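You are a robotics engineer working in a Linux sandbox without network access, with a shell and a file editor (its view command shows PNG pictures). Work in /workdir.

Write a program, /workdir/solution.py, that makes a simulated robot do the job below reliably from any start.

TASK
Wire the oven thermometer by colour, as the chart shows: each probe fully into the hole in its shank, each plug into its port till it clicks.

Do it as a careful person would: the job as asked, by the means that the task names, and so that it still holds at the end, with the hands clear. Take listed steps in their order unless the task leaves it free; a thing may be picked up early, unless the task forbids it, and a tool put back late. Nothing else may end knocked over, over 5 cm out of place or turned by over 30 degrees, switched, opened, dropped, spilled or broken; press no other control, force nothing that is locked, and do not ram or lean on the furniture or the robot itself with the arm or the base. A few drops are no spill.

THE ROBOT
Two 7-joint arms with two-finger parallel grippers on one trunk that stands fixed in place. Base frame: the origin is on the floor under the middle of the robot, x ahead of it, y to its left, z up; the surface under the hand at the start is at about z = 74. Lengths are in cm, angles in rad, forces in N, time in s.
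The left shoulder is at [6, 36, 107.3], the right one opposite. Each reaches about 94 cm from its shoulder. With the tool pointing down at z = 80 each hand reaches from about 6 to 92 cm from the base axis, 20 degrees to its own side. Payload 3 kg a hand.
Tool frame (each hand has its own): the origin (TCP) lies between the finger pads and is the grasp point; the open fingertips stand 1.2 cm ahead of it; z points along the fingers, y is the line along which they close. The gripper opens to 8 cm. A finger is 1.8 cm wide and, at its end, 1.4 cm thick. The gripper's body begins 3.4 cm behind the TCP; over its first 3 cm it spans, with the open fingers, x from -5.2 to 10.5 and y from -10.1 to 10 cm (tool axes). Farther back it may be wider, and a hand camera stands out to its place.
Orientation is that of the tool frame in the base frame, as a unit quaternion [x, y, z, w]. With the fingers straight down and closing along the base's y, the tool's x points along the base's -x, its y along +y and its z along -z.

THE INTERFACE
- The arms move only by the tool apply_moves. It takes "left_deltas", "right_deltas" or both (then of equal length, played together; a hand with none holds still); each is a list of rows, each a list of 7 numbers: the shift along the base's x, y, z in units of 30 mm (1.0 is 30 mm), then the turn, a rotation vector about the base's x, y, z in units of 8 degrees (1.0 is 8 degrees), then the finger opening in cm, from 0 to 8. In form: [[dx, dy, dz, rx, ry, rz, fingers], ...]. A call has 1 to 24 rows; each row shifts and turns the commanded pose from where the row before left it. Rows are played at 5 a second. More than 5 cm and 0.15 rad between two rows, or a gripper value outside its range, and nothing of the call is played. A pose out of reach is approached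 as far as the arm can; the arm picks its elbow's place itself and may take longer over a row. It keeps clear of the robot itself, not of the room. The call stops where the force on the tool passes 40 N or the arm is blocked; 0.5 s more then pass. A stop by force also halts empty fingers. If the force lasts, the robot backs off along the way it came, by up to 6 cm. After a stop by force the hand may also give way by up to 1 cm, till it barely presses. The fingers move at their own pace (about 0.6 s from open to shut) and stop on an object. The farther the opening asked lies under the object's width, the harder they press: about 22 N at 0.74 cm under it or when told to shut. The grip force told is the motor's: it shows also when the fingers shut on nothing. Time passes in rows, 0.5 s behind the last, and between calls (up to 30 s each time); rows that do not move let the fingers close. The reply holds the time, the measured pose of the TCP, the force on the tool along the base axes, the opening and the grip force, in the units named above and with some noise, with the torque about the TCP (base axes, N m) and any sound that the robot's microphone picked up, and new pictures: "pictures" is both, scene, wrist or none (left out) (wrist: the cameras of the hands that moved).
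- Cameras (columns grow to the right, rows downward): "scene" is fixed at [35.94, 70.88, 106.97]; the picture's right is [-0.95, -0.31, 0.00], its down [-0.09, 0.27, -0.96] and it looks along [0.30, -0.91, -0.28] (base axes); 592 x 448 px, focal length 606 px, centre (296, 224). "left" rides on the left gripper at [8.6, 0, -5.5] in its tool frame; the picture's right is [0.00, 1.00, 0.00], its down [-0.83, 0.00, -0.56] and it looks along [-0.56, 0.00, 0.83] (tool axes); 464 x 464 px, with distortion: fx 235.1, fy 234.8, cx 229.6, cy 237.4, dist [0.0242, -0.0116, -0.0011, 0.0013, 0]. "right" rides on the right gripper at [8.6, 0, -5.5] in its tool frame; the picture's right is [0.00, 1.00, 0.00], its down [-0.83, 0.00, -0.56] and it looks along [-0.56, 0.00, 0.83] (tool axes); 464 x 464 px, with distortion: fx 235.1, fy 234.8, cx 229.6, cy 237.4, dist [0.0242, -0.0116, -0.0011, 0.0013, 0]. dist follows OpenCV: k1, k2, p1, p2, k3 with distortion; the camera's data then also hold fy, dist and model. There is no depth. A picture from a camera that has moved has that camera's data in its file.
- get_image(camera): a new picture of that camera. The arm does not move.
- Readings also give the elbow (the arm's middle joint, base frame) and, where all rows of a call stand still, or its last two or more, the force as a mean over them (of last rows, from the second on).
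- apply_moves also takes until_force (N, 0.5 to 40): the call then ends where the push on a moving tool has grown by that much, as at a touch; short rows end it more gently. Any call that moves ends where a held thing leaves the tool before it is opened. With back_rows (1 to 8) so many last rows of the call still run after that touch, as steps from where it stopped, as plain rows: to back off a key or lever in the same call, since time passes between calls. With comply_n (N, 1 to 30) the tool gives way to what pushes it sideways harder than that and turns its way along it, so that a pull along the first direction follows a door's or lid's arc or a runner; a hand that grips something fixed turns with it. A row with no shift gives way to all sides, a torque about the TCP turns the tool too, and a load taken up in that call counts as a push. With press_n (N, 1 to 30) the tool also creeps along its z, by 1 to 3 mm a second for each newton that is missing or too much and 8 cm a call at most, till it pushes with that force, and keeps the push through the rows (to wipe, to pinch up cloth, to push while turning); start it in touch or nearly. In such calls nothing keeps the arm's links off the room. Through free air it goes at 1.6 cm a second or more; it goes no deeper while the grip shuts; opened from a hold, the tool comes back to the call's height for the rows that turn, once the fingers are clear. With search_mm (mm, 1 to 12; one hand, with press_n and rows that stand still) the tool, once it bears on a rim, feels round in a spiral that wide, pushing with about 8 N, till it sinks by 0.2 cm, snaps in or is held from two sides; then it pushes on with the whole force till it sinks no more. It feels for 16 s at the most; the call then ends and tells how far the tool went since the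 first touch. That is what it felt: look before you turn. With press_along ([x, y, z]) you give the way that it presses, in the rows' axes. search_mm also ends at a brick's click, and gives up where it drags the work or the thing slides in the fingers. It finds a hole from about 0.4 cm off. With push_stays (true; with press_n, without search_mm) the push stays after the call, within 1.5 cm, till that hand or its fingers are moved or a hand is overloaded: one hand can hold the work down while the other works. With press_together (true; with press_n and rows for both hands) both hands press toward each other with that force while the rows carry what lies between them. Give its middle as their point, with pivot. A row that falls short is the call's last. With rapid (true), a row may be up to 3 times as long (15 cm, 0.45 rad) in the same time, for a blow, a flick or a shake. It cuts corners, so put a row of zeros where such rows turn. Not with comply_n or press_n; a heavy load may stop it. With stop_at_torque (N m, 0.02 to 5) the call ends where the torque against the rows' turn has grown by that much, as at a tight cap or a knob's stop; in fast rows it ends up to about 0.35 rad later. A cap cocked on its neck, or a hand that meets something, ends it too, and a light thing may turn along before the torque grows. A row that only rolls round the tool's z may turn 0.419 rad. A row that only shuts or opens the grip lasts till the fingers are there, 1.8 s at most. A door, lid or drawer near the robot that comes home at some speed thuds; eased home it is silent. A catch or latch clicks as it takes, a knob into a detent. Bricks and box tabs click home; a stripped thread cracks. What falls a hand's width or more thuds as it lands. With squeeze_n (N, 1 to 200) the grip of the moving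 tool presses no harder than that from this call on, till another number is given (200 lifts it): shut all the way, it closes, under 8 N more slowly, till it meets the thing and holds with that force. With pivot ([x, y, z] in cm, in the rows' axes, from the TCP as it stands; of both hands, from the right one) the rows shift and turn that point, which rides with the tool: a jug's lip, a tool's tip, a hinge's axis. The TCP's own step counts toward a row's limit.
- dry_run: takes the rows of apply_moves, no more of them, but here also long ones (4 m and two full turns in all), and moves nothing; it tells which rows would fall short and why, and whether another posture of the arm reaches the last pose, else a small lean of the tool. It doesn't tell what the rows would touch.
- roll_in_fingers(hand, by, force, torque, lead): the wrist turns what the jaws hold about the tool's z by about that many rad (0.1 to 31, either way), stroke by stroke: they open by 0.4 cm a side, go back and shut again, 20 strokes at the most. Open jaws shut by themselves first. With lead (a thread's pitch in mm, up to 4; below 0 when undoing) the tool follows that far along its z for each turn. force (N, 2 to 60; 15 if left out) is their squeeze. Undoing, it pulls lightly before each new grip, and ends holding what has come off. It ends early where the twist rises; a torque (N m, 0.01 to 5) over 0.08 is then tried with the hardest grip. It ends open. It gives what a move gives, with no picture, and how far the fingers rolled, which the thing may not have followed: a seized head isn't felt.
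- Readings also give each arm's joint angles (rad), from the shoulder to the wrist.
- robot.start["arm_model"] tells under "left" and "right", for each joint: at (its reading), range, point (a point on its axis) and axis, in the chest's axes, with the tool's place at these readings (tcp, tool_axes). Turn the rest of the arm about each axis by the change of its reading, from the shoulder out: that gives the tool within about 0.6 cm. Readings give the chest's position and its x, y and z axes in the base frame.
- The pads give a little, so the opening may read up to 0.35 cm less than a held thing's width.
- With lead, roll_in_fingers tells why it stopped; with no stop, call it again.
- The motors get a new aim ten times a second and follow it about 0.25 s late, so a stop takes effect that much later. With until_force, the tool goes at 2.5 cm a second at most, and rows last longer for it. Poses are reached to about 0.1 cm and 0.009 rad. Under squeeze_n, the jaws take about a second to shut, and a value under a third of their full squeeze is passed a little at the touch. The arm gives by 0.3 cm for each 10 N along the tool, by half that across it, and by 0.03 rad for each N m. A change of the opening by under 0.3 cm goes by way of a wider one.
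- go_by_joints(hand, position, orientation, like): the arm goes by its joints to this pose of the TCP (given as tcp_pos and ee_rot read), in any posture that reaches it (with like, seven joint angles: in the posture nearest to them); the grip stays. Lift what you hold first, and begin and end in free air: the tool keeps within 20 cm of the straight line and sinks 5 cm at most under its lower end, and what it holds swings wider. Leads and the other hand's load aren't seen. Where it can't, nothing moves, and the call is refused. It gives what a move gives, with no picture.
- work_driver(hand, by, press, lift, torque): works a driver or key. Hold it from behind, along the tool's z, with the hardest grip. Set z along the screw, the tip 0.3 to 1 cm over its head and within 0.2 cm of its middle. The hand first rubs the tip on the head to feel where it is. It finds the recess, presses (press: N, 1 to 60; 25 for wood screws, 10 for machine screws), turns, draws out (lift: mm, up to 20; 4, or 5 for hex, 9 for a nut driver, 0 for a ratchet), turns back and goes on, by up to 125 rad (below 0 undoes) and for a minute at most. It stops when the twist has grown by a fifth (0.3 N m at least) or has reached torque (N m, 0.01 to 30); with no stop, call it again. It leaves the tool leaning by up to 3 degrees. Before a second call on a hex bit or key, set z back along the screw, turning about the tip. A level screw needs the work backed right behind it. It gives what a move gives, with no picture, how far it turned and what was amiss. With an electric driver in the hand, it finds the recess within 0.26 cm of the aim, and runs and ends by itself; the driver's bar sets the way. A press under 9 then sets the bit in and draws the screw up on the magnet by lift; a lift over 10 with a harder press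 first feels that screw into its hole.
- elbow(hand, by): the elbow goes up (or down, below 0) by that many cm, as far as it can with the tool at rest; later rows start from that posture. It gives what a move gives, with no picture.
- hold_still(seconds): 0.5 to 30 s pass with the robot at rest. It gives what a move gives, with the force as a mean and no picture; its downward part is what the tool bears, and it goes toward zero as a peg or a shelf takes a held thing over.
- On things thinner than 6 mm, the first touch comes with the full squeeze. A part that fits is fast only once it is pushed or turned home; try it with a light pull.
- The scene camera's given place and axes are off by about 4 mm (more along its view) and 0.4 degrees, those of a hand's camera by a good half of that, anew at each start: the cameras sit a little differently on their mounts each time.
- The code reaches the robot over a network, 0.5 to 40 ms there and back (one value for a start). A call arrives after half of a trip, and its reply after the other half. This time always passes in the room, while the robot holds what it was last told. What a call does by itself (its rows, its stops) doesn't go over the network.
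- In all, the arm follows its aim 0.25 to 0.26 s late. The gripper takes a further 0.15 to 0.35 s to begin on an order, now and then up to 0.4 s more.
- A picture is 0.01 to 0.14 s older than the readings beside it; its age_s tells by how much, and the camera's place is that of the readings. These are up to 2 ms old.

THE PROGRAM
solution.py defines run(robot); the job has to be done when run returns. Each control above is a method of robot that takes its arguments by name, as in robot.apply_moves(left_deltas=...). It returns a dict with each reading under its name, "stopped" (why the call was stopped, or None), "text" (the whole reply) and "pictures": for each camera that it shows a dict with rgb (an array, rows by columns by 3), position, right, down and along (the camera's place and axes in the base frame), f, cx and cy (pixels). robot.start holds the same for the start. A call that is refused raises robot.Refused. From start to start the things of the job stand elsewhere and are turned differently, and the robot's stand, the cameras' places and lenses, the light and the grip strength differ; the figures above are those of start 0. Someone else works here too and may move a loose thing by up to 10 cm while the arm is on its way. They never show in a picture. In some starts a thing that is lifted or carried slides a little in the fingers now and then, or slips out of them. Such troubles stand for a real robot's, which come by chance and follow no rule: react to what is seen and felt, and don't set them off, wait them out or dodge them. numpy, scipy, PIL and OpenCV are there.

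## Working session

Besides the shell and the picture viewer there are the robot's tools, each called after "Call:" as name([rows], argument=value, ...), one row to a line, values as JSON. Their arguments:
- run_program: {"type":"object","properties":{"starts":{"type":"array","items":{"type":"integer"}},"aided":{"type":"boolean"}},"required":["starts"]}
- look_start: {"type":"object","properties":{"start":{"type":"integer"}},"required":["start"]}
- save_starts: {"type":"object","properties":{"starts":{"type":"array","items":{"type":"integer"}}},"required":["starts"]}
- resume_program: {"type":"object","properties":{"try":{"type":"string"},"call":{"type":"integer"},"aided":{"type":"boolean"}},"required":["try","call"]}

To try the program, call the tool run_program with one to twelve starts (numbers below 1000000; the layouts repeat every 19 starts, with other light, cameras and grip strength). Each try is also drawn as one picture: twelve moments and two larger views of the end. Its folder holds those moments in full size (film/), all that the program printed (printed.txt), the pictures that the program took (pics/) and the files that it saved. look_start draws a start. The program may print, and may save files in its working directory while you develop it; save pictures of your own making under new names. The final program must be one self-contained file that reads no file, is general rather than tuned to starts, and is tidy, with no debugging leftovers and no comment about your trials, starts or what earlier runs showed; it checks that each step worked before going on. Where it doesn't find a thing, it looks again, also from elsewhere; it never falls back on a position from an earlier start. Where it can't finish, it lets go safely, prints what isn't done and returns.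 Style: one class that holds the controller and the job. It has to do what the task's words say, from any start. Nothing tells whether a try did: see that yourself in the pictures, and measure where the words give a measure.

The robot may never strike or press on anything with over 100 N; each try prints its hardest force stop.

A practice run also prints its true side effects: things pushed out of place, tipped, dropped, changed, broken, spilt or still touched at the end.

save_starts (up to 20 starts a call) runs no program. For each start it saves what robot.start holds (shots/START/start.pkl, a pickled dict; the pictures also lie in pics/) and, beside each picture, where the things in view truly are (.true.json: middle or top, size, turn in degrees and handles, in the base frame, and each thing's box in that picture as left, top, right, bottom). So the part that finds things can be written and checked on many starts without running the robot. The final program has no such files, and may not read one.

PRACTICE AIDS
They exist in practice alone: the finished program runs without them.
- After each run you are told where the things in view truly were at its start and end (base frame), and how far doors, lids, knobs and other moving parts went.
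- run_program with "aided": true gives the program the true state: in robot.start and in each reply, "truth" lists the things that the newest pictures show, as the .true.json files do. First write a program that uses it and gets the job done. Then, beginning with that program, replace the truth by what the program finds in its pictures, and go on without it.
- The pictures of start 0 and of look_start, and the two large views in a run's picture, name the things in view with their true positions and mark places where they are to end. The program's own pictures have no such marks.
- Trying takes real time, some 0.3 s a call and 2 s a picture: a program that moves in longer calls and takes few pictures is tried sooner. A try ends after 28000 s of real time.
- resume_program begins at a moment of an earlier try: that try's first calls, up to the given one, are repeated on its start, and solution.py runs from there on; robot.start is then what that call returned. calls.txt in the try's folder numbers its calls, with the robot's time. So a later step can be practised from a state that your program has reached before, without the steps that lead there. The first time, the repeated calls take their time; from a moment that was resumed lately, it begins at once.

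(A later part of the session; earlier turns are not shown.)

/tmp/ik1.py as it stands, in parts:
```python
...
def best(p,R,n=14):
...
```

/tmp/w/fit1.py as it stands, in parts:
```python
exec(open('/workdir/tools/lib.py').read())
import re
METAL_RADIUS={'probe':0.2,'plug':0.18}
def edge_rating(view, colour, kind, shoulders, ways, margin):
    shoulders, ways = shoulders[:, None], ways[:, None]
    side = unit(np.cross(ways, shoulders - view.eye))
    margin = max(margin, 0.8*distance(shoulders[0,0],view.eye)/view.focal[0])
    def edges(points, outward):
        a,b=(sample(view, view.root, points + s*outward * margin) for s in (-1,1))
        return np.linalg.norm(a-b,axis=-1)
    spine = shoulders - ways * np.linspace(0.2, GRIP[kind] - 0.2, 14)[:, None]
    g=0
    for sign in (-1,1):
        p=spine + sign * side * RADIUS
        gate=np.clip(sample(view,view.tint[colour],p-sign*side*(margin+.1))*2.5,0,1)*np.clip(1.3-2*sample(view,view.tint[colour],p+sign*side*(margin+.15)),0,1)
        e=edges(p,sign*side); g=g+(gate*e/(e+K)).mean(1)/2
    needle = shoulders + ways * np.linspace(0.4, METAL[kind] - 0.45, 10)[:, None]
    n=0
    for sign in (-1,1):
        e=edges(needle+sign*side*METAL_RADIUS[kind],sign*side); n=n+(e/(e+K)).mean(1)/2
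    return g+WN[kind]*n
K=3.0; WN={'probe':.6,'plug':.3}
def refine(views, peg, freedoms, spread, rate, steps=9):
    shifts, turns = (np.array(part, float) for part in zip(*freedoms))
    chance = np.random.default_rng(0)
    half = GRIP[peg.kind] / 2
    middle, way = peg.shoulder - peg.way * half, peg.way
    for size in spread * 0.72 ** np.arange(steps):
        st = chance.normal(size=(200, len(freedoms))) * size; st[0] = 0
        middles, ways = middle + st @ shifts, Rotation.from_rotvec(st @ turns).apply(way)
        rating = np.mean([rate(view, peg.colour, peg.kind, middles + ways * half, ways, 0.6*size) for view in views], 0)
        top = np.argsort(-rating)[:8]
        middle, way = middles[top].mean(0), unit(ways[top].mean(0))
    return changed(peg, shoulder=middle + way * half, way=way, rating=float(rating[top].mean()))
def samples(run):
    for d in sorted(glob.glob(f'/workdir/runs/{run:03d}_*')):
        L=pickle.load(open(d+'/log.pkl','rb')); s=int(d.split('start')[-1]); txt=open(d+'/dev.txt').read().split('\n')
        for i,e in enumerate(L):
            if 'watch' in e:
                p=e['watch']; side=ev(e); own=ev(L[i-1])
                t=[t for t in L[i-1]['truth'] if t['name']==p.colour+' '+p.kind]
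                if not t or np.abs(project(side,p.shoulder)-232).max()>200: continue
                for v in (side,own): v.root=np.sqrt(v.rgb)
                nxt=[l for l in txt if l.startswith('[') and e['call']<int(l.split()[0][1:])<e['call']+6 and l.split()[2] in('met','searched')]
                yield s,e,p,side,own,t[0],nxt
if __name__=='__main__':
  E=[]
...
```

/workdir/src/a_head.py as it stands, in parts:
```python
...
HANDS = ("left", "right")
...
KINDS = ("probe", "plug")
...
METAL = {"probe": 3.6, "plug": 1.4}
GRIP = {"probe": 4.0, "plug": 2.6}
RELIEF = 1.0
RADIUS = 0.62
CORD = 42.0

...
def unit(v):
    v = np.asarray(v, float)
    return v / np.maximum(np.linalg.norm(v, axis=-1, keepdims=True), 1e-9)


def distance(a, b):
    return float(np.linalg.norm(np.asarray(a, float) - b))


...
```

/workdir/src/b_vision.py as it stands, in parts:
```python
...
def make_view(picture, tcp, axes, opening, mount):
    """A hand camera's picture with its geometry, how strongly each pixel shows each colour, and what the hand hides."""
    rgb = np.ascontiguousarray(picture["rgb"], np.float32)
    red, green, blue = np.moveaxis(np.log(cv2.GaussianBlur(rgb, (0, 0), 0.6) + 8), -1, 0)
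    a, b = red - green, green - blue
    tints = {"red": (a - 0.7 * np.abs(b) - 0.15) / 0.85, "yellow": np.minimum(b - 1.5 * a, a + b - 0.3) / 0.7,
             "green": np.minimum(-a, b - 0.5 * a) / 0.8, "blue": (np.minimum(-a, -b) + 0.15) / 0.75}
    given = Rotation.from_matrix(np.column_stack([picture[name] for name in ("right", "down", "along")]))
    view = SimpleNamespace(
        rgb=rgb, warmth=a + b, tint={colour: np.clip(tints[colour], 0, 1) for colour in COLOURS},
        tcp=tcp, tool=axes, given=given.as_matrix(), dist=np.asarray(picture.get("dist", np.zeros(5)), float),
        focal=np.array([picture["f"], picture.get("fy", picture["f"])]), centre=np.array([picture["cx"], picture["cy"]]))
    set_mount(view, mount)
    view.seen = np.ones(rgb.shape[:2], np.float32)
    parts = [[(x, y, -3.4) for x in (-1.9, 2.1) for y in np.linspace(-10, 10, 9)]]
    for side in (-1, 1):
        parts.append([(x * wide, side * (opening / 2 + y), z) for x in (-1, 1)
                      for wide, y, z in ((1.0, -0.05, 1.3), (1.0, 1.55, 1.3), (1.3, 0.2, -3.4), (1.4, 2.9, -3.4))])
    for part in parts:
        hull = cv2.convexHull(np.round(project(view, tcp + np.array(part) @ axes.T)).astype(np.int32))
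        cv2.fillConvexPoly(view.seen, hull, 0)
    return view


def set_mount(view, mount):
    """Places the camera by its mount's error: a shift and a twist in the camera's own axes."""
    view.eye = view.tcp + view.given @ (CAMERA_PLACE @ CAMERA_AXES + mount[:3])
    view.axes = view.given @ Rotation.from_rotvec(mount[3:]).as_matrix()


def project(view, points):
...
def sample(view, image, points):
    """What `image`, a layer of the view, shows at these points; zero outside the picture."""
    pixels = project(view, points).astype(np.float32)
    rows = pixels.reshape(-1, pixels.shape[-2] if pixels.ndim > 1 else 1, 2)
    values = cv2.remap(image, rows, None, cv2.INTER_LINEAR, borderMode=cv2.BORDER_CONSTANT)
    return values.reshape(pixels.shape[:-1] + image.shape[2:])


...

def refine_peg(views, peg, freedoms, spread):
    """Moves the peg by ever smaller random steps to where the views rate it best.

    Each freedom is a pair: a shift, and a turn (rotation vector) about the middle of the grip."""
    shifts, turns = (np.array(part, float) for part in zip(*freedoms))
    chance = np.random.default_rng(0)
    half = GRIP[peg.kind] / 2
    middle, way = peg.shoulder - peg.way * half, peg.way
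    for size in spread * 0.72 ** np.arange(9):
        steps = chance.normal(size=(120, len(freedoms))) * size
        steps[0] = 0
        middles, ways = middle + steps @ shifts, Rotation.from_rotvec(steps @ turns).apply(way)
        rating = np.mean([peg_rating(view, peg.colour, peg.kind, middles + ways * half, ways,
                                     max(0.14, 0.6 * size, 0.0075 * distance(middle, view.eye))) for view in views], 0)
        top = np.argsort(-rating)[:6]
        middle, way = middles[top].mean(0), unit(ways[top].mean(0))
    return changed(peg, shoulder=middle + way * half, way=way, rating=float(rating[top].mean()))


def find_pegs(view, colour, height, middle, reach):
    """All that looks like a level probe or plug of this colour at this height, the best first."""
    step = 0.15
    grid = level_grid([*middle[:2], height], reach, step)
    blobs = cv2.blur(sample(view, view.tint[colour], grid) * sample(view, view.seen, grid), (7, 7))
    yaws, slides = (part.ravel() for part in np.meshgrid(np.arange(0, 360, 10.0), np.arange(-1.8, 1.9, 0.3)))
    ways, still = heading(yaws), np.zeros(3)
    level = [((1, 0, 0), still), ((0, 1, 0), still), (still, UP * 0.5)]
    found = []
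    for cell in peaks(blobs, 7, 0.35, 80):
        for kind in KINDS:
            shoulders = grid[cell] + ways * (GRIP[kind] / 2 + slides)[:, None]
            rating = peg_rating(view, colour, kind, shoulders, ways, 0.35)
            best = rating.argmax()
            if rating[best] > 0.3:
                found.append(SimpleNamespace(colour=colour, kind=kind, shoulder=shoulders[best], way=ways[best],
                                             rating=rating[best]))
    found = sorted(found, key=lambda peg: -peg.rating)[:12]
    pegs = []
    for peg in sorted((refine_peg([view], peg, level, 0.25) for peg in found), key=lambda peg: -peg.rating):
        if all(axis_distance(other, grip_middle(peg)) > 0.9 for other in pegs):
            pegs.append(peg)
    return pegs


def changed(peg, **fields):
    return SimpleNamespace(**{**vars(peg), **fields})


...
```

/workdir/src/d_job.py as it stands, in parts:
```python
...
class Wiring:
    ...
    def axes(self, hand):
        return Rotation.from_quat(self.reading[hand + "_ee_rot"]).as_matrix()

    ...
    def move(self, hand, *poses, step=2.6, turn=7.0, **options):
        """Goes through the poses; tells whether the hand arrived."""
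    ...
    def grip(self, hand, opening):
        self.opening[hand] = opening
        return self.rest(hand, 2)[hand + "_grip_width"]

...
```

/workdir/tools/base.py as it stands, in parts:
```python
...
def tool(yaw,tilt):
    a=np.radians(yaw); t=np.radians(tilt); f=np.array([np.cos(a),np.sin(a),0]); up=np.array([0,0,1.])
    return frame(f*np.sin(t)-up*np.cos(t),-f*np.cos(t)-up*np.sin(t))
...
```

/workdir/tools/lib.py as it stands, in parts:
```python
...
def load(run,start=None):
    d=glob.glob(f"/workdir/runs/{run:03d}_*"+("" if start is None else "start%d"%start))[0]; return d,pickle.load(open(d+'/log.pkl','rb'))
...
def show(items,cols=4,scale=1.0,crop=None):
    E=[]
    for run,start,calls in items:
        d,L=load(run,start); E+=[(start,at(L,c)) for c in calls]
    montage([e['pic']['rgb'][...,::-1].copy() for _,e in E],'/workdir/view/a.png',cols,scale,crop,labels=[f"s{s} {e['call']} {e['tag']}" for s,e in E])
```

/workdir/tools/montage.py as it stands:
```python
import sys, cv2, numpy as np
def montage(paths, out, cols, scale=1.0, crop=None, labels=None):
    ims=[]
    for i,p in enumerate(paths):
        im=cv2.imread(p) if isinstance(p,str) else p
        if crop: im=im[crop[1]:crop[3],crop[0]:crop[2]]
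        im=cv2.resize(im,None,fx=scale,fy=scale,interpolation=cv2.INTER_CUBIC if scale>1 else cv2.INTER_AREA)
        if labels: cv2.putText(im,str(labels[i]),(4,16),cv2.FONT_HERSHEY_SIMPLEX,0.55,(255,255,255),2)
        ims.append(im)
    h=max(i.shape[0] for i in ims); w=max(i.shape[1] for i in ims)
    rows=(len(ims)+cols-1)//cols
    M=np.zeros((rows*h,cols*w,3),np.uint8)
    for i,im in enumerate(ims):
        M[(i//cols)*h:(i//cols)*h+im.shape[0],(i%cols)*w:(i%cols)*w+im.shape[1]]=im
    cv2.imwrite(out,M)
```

```bash
cd /workdir && python3 - <<'E'
p='src/b_vision.py'; s=open(p).read()
def rep(a,b,new):
    global s
    i=s.index(a); j=s.index(b,i); s=s[:i]+new+s[j:]
def sub(a,b):
    global s
    assert s.count(a)==1,(a,s.count(a)); s=s.replace(a,b)
rep("    view.seen = np.ones(rgb","def set_mount(",'''    view.seen = np.ones(rgb.shape[:2], np.float32)
    body = [(x, y, -3.4) for x in (-1.9, 2.1) for y in np.linspace(-10, 10, 9)]
    for part in (body, finger_corners(opening, -1), finger_corners(opening, 1)):
        hide(view, tcp + np.array(part) @ axes.T)
    return view


def finger_corners(opening, side):
    return np.array([(x * wide, side * (opening / 2 + y), z) for x in (-1, 1)
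                     for wide, y, z in ((1.0, -0.05, 1.3), (1.0, 1.55, 1.3), (1.3, 0.2, -3.4), (1.4, 2.9, -3.4))])


def hide(view, corners):
    cv2.fillConvexPoly(view.seen, cv2.convexHull(np.round(project(view, corners)).astype(np.int32)), 0)


''')
rep("def refine_peg(","def find_pegs(",'''def edge_rating(view, colour, kind, shoulders, ways, margin):
    """How sharp the picture is along each pose's flanks, of grip and metal, where the first pose's aren't hidden."""
    shoulders, ways = shoulders[:, None], ways[:, None]
    side = unit(np.cross(ways, shoulders - view.eye))
    margin = max(margin - 0.1, 0.8 * distance(shoulders[0, 0], view.eye) / view.focal[0])
    spine = shoulders - ways * np.linspace(0.15, GRIP[kind] - 0.15, 16)[:, None]
    metal = shoulders + ways * np.linspace(0.4, METAL[kind] - 0.4, 10)[:, None]

    def sharpness(points, outward):
        inner, outer = (np.sqrt(sample(view, view.rgb, points + outward * by)) for by in (-margin, margin))
        step = np.linalg.norm(inner - outer, axis=-1)
        return step / (step + 3) * (sample(view, view.seen, points[0] + outward[0] * 0.1) > 0.5)

    rating = 0
    for outward in (side, -side):
        flank = spine + outward * (RADIUS - 0.02)
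        inner, outer = (sample(view, view.tint[colour], flank + outward * by) for by in (-margin - 0.1, margin + 0.15))
        rating += (np.clip(2.5 * inner, 0, 1) * np.clip(1.3 - 2 * outer, 0, 1) * sharpness(flank, outward)).mean(1)
        rating += 0.8 * sharpness(metal + outward * METAL_RADIUS, outward).mean(1)
    return rating / 2


def refine_peg(views, peg, freedoms, spread, rate=peg_rating):
    """Moves the peg by ever smaller random steps to where the views rate it best.

    Each freedom is a pair: a shift, and a turn (rotation vector) about the middle of the grip."""
    shifts, turns = (np.array(part, float) for part in zip(*freedoms))
    chance = np.random.default_rng(0)
    half = GRIP[peg.kind] / 2
    middle, way = peg.shoulder - peg.way * half, peg.way
    for size in spread * 0.72 ** np.arange(9):
        steps = chance.normal(size=(40 * max(3, len(freedoms)), len(freedoms))) * size
        steps[0] = 0
        middles, ways = middle + steps @ shifts, Rotation.from_rotvec(steps @ turns).apply(way)
        rating = np.mean([rate(view, peg.colour, peg.kind, middles + ways * half, ways,
                               max(0.14, 0.6 * size, 0.0075 * distance(middle, view.eye))) for view in views], 0)
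        top = np.argsort(-rating)[:6]
        middle, way = middles[top].mean(0), unit(ways[top].mean(0))
    return changed(peg, shoulder=middle + way * half, way=way, rating=float(rating[top].mean()))


def fit_held(own, aside, peg):
    """Places a held peg from the holding hand's view and the other hand's view from the side."""
    still, across = np.zeros(3), own.tool[:, 1]
    deep = np.cross(across, peg.way)
    in_pads = [(deep, still), (still, across * 0.4)]
    near_side = np.sign((aside.eye - own.tcp) @ across)
    hide(aside, own.tcp + finger_corners(2 * RADIUS, near_side) @ own.tool.T)
    peg = refine_peg([own, aside], peg, [(peg.way, still), *in_pads], 0.5)
    outline = peg.rating
    peg = refine_peg([own], peg, [(peg.way, still)], 0.2)
    peg = refine_peg([own, aside], peg, [*in_pads, (across * 0.5, still), (still, deep * 0.15)], 0.13, edge_rating)
    return changed(peg, outline=outline)


''')
open(p,'w').write(s)
p='src/a_head.py'; s=open(p).read()
sub("RADIUS = 0.62\n","RADIUS, METAL_RADIUS = 0.62, 0.16\n"); open(p,'w').write(s)
E
cat > /tmp/w/t2.py <<'E'
__name__='x'; src=open('/tmp/w/fit1.py').read()
exec(open('/workdir/tools/lib.py').read()); import re
exec(src[src.index('def samples'):src.index("if __name__")])
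E={k:[] for k in KINDS}; rng=np.random.default_rng(1); D=[]
for s,e,p,side,own,t,nxt in samples(int(sys.argv[1])):
    ty=own.tool[:,1]; perp=np.cross(ty,p.way)
    cen=lambda q:q.shoulder-q.way*(0.7 if q.kind=='probe' else 1.1)
    tip=lambda q:q.shoulder+q.way*METAL[q.kind]
    b=fit_held(own,side,p)
    tilt=lambda q:np.degrees(np.arccos(-q.way[2]))
    E[p.kind].append([(cen(b)-t['centre'])@perp,(cen(b)-t['centre'])@ty,(cen(b)-t['centre'])[2],tilt(b)-t['tilt'],b.rating,b.outline])
    for k in range(3):
        w=Rotation.from_rotvec(ty*np.radians(rng.uniform(-12,12))).apply(p.way)
        q=changed(p,way=w,shoulder=p.shoulder-p.way*(GRIP[p.kind]-.9)+w*(GRIP[p.kind]-.9)+perp*rng.uniform(-.3,.3)+p.way*rng.uniform(-.7,.7))
        c=fit_held(own,side,q); D.append(distance(tip(c),tip(b)))
        if D[-1]>.1: print(s,e['call'],p.colour,p.kind,tip(c)-tip(b),'%.2f %.2f | %.2f %.2f'%(b.rating,c.rating,b.outline,c.outline))
for k in KINDS: print(f"{k} mean{np.mean(E[k],0).round(3)} sd{np.std(E[k],0).round(3)} min{np.min(E[k],0)} max{np.max(E[k],0)}")
print(np.percentile(D,[50,90,97,100]))
E
python3 /tmp/w/t2.py 9
```

```text
probe mean[-0.    0.01 -0.    0.26  0.67  0.52] sd[0.07 0.04 0.04 0.91 0.04 0.1 ] min[-0.23 -0.05 -0.07 -0.91  0.59  0.33] max[0.13 0.12 0.07 3.72 0.78 0.67]
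plug mean[-0.04  0.03  0.01  1.86  0.61  0.51] sd[0.08 0.03 0.04 1.54 0.04 0.08] min[-0.15 -0.04 -0.06 -1.27  0.52  0.37] max[0.14 0.09 0.08 4.56 0.66 0.63]
[0.01 0.03 0.05 0.09]
```

```bash
cd /workdir
awk -F'[[ ]' '$2>=190 && $2<=215' runs/009_start11/dev.txt | cut -c1-200;  awk -F'[[ ]' '$2>=213 && $2<=251' runs/009_start9/dev.txt | grep -E "found|reloc" | cut -c1-200; python3 - <<'E'
exec(open('/workdir/tools/lib.py').read())
d,L=load(9,11); print([(e['call'],e['tag']) for e in L if 185<e['call']<226])
show([(9,11,[188,192,204,212,215,224]),(9,9,[215,227])],4,0.9)
E
```

```text
[192 341s] found yellow plug 0.86 0.97 [53.89 21.97 74.62] -20.26 err[-0.08 -0.01  0.02] tilt90 yaw70.0 crowding [0.   0.01 0.   0.82] flat True handy True
[192 341s] crowding [0.  0.  0.  0.  0.5 0.8 0.8 0.8 0.8 0.9 0.9]
[197 351s] relocate -2.50 ([56.24 21.11 75.46] -20.26 0) ([61.12 27.67 75.52] -55.00 0) True 1.11
[197 351s] lift 1.80
[204 364s] found yellow plug 0.97 0.98 [59.62 29.78 74.62] -54.05 err[-0.03 -0.01  0.02] tilt89 yaw36.0 crowding [0. 0. 0. 0.] flat True handy True
[209 369s] took 1.17 0.99 [0.76 0.01 2.11] [0.71 0.   0.7 ] err[0.04 0.07 0.02] tilt90 yaw35.0
[212 371s] carry 11.13
[214 376s] MOVED red-tied lamb shank [-2.2  0.6  0. ]
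[214 377s] held 0.58 0.02 err[-0.01 -0.05 -0.07] tilt1 yaw23.0 1.17
[215 377s] socket 1.00 [0.01 0.06 0.  ]
[215 372s] found yellow plug 0.78 0.80 [51.94 17.34 74.63] -35.91 err[ 0.03 -0.01 -0.07] tilt90 yaw55.0 crowding [0.   0.   0.01 0.02] flat True handy False
[220 381s] relocate -1.30 ([52.99 16.58 75.47] -35.91 0) ([55.78 21.07 75.53] -35.00 0) True 1.23
[227 393s] found yellow plug 0.80 0.94 [54.94 21.67 74.63] -47.09 err[-0.01 -0.04 -0.07] tilt90 yaw43.0 crowding [0. 0. 0. 0.] flat True handy False
[232 403s] relocate -1.30 ([55.83 20.72 75.47] -47.09 0) ([58.78 22.57 75.53] -35.00 0) True 1.16
[238 414s] found yellow plug 0.94 0.93 [57.9  23.52 74.63] -52.91 err[-0.04  0.04 -0.07] tilt90 yaw37.0 crowding [0. 0. 0. 0.] flat True handy False
[243 424s] relocate -1.30 ([58.68 22.48 75.47] -52.91 0) ([52.97 16.97 75.53] -15.00 0) True 1.18
[250 437s] found yellow plug 0.93 0.97 [52.02 17.57 74.63] -21.36 err[0.04 0.07 0.03] tilt90 yaw68.0 crowding [0.04 0.06 0.06 0.01] flat True handy True
[(188, 'look_at<check_sockets'), (190, 'look_at<search'), (192, 'inspect<fetch'), (204, 'inspect<fetch'), (209, 'take<fetch'), (211, 'set_in<connect'), (214, 'set_in<connect'), (215, 'set_in<connect'), (223, 'let_go<connect')]
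```

View /workdir/view/a.png

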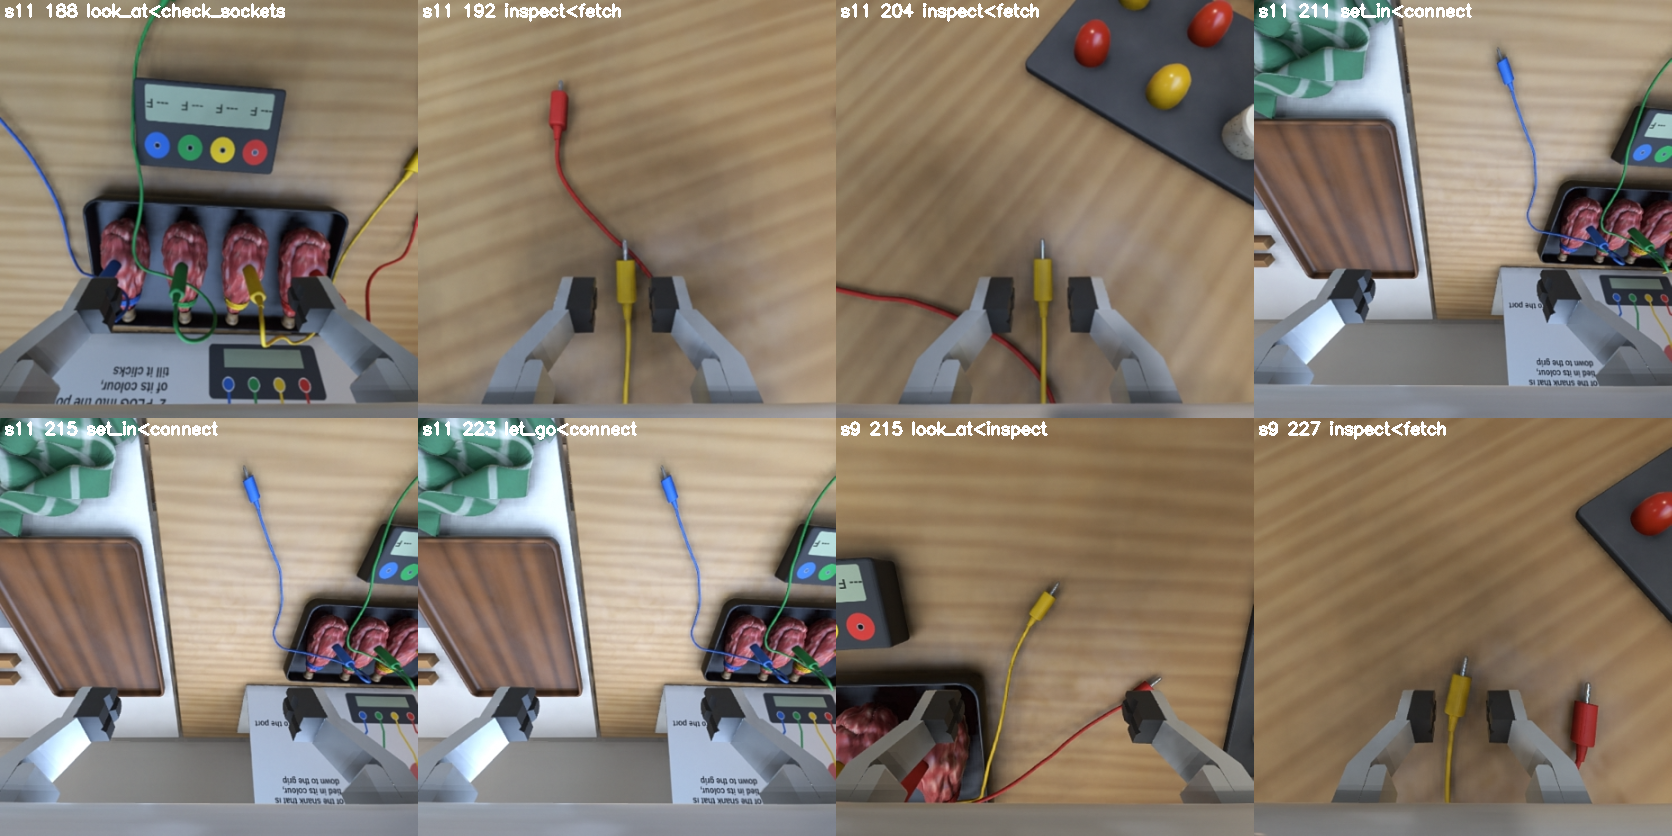

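```bash
cd /workdir && ls && wc -l src/*.py tools/* && cat src/a_head.py && cat tools/build.sh
```

```text
__pycache__
pics
runs
shots
solution.py
src
start0
tools
view
   73 src/a_head.py
  310 src/b_vision.py
   57 src/c_calib.py
  794 src/d_job.py
   50 tools/base.py
   22 tools/brief.py
    5 tools/build.sh
   66 tools/dev.py
   22 tools/geo.py
   25 tools/kin.py
   27 tools/lib.py
   15 tools/montage.py
 1466 total
"""Wires an oven thermometer by colour: the four probes into their shanks, then the four plugs into their ports.

Probes and plugs ("pegs") lie flat. A hand takes one leaning back by 45 degrees and sets it in leaning forward by
45 degrees. A peg that cannot be taken so where it lies is first pinched from above and laid down in a free place.
Lengths are in cm, angles in degrees, forces in N.
"""
import itertools
from types import SimpleNamespace

import cv2
import numpy as np
from scipy.optimize import least_squares
from scipy.spatial.transform import Rotation

HANDS = ("left", "right")
SIDE = {"left": 1, "right": -1}
COLOURS = ("red", "yellow", "green", "blue")
KINDS = ("probe", "plug")
UP = np.array([0.0, 0.0, 1.0])

# A peg is placed by its shoulder (where the metal meets the grip) and by the way that its tip points.
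METAL = {"probe": 3.6, "plug": 1.4}
GRIP = {"probe": 4.0, "plug": 2.6}
RELIEF = 1.0
RADIUS, METAL_RADIUS = 0.62, 0.16
CORD = 42.0

PORT_HEIGHT, PORT_PITCH, PORT_RADIUS = 3.2, 3.1, 1.17
HOLE_HEIGHT, HOLE_PITCH, HOLE_RADIUS, RING_RADIUS = 5.9, 6.8, 0.28, 0.43
TIE_HEIGHT, TIE_DISTANCE = 4.3, 6.9

# The hand camera's place and its axes (right, down, along) in the tool frame.
CAMERA_PLACE = np.array([8.6, 0.0, -5.5])
CAMERA_AXES = np.array([[0.0, -0.8274, -0.5616], [1.0, 0.0, 0.0], [0.0, -0.5616, 0.8274]])


# ---------------------------------------------------------------------------------------------------- geometry

def unit(v):
    v = np.asarray(v, float)
    return v / np.maximum(np.linalg.norm(v, axis=-1, keepdims=True), 1e-9)


def distance(a, b):
    return float(np.linalg.norm(np.asarray(a, float) - b))


def heading(yaw):
    yaw = np.radians(yaw)
    return np.stack([np.cos(yaw), np.sin(yaw), np.zeros_like(yaw)], -1)


def yaw_of(v):
    return float(np.degrees(np.arctan2(v[1], v[0])))


def wrapped(angle):
    return (angle + 180) % 360 - 180


def tool_axes(yaw, tilt):
    """The tool's axes when the fingers lean by `tilt` from straight down toward the heading `yaw`."""
    ahead, sin, cos = heading(yaw), np.sin(np.radians(tilt)), np.cos(np.radians(tilt))
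    x, z = -ahead * cos - UP * sin, ahead * sin - UP * cos
    return np.column_stack([x, np.cross(z, x), z])


def level_grid(middle, reach, step):
    """Points of the level square around `middle`; rows run along y and columns along x."""
    count = int(round(reach / step))
    x, y = np.meshgrid(np.arange(-count, count + 1) * step, np.arange(-count, count + 1) * step)
    return np.asarray(middle, float) + np.stack([x, y, np.zeros_like(x)], -1)

#!/bin/bash
# build.sh dev | final
cd /workdir
if [ "$1" = final ]; then cat src/[a-d]_*.py | grep -v '# DEV$' > solution.py; else cat src/[a-d]_*.py tools/dev.py > solution.py; fi
python3 -m py_compile solution.py && wc -l solution.py
```

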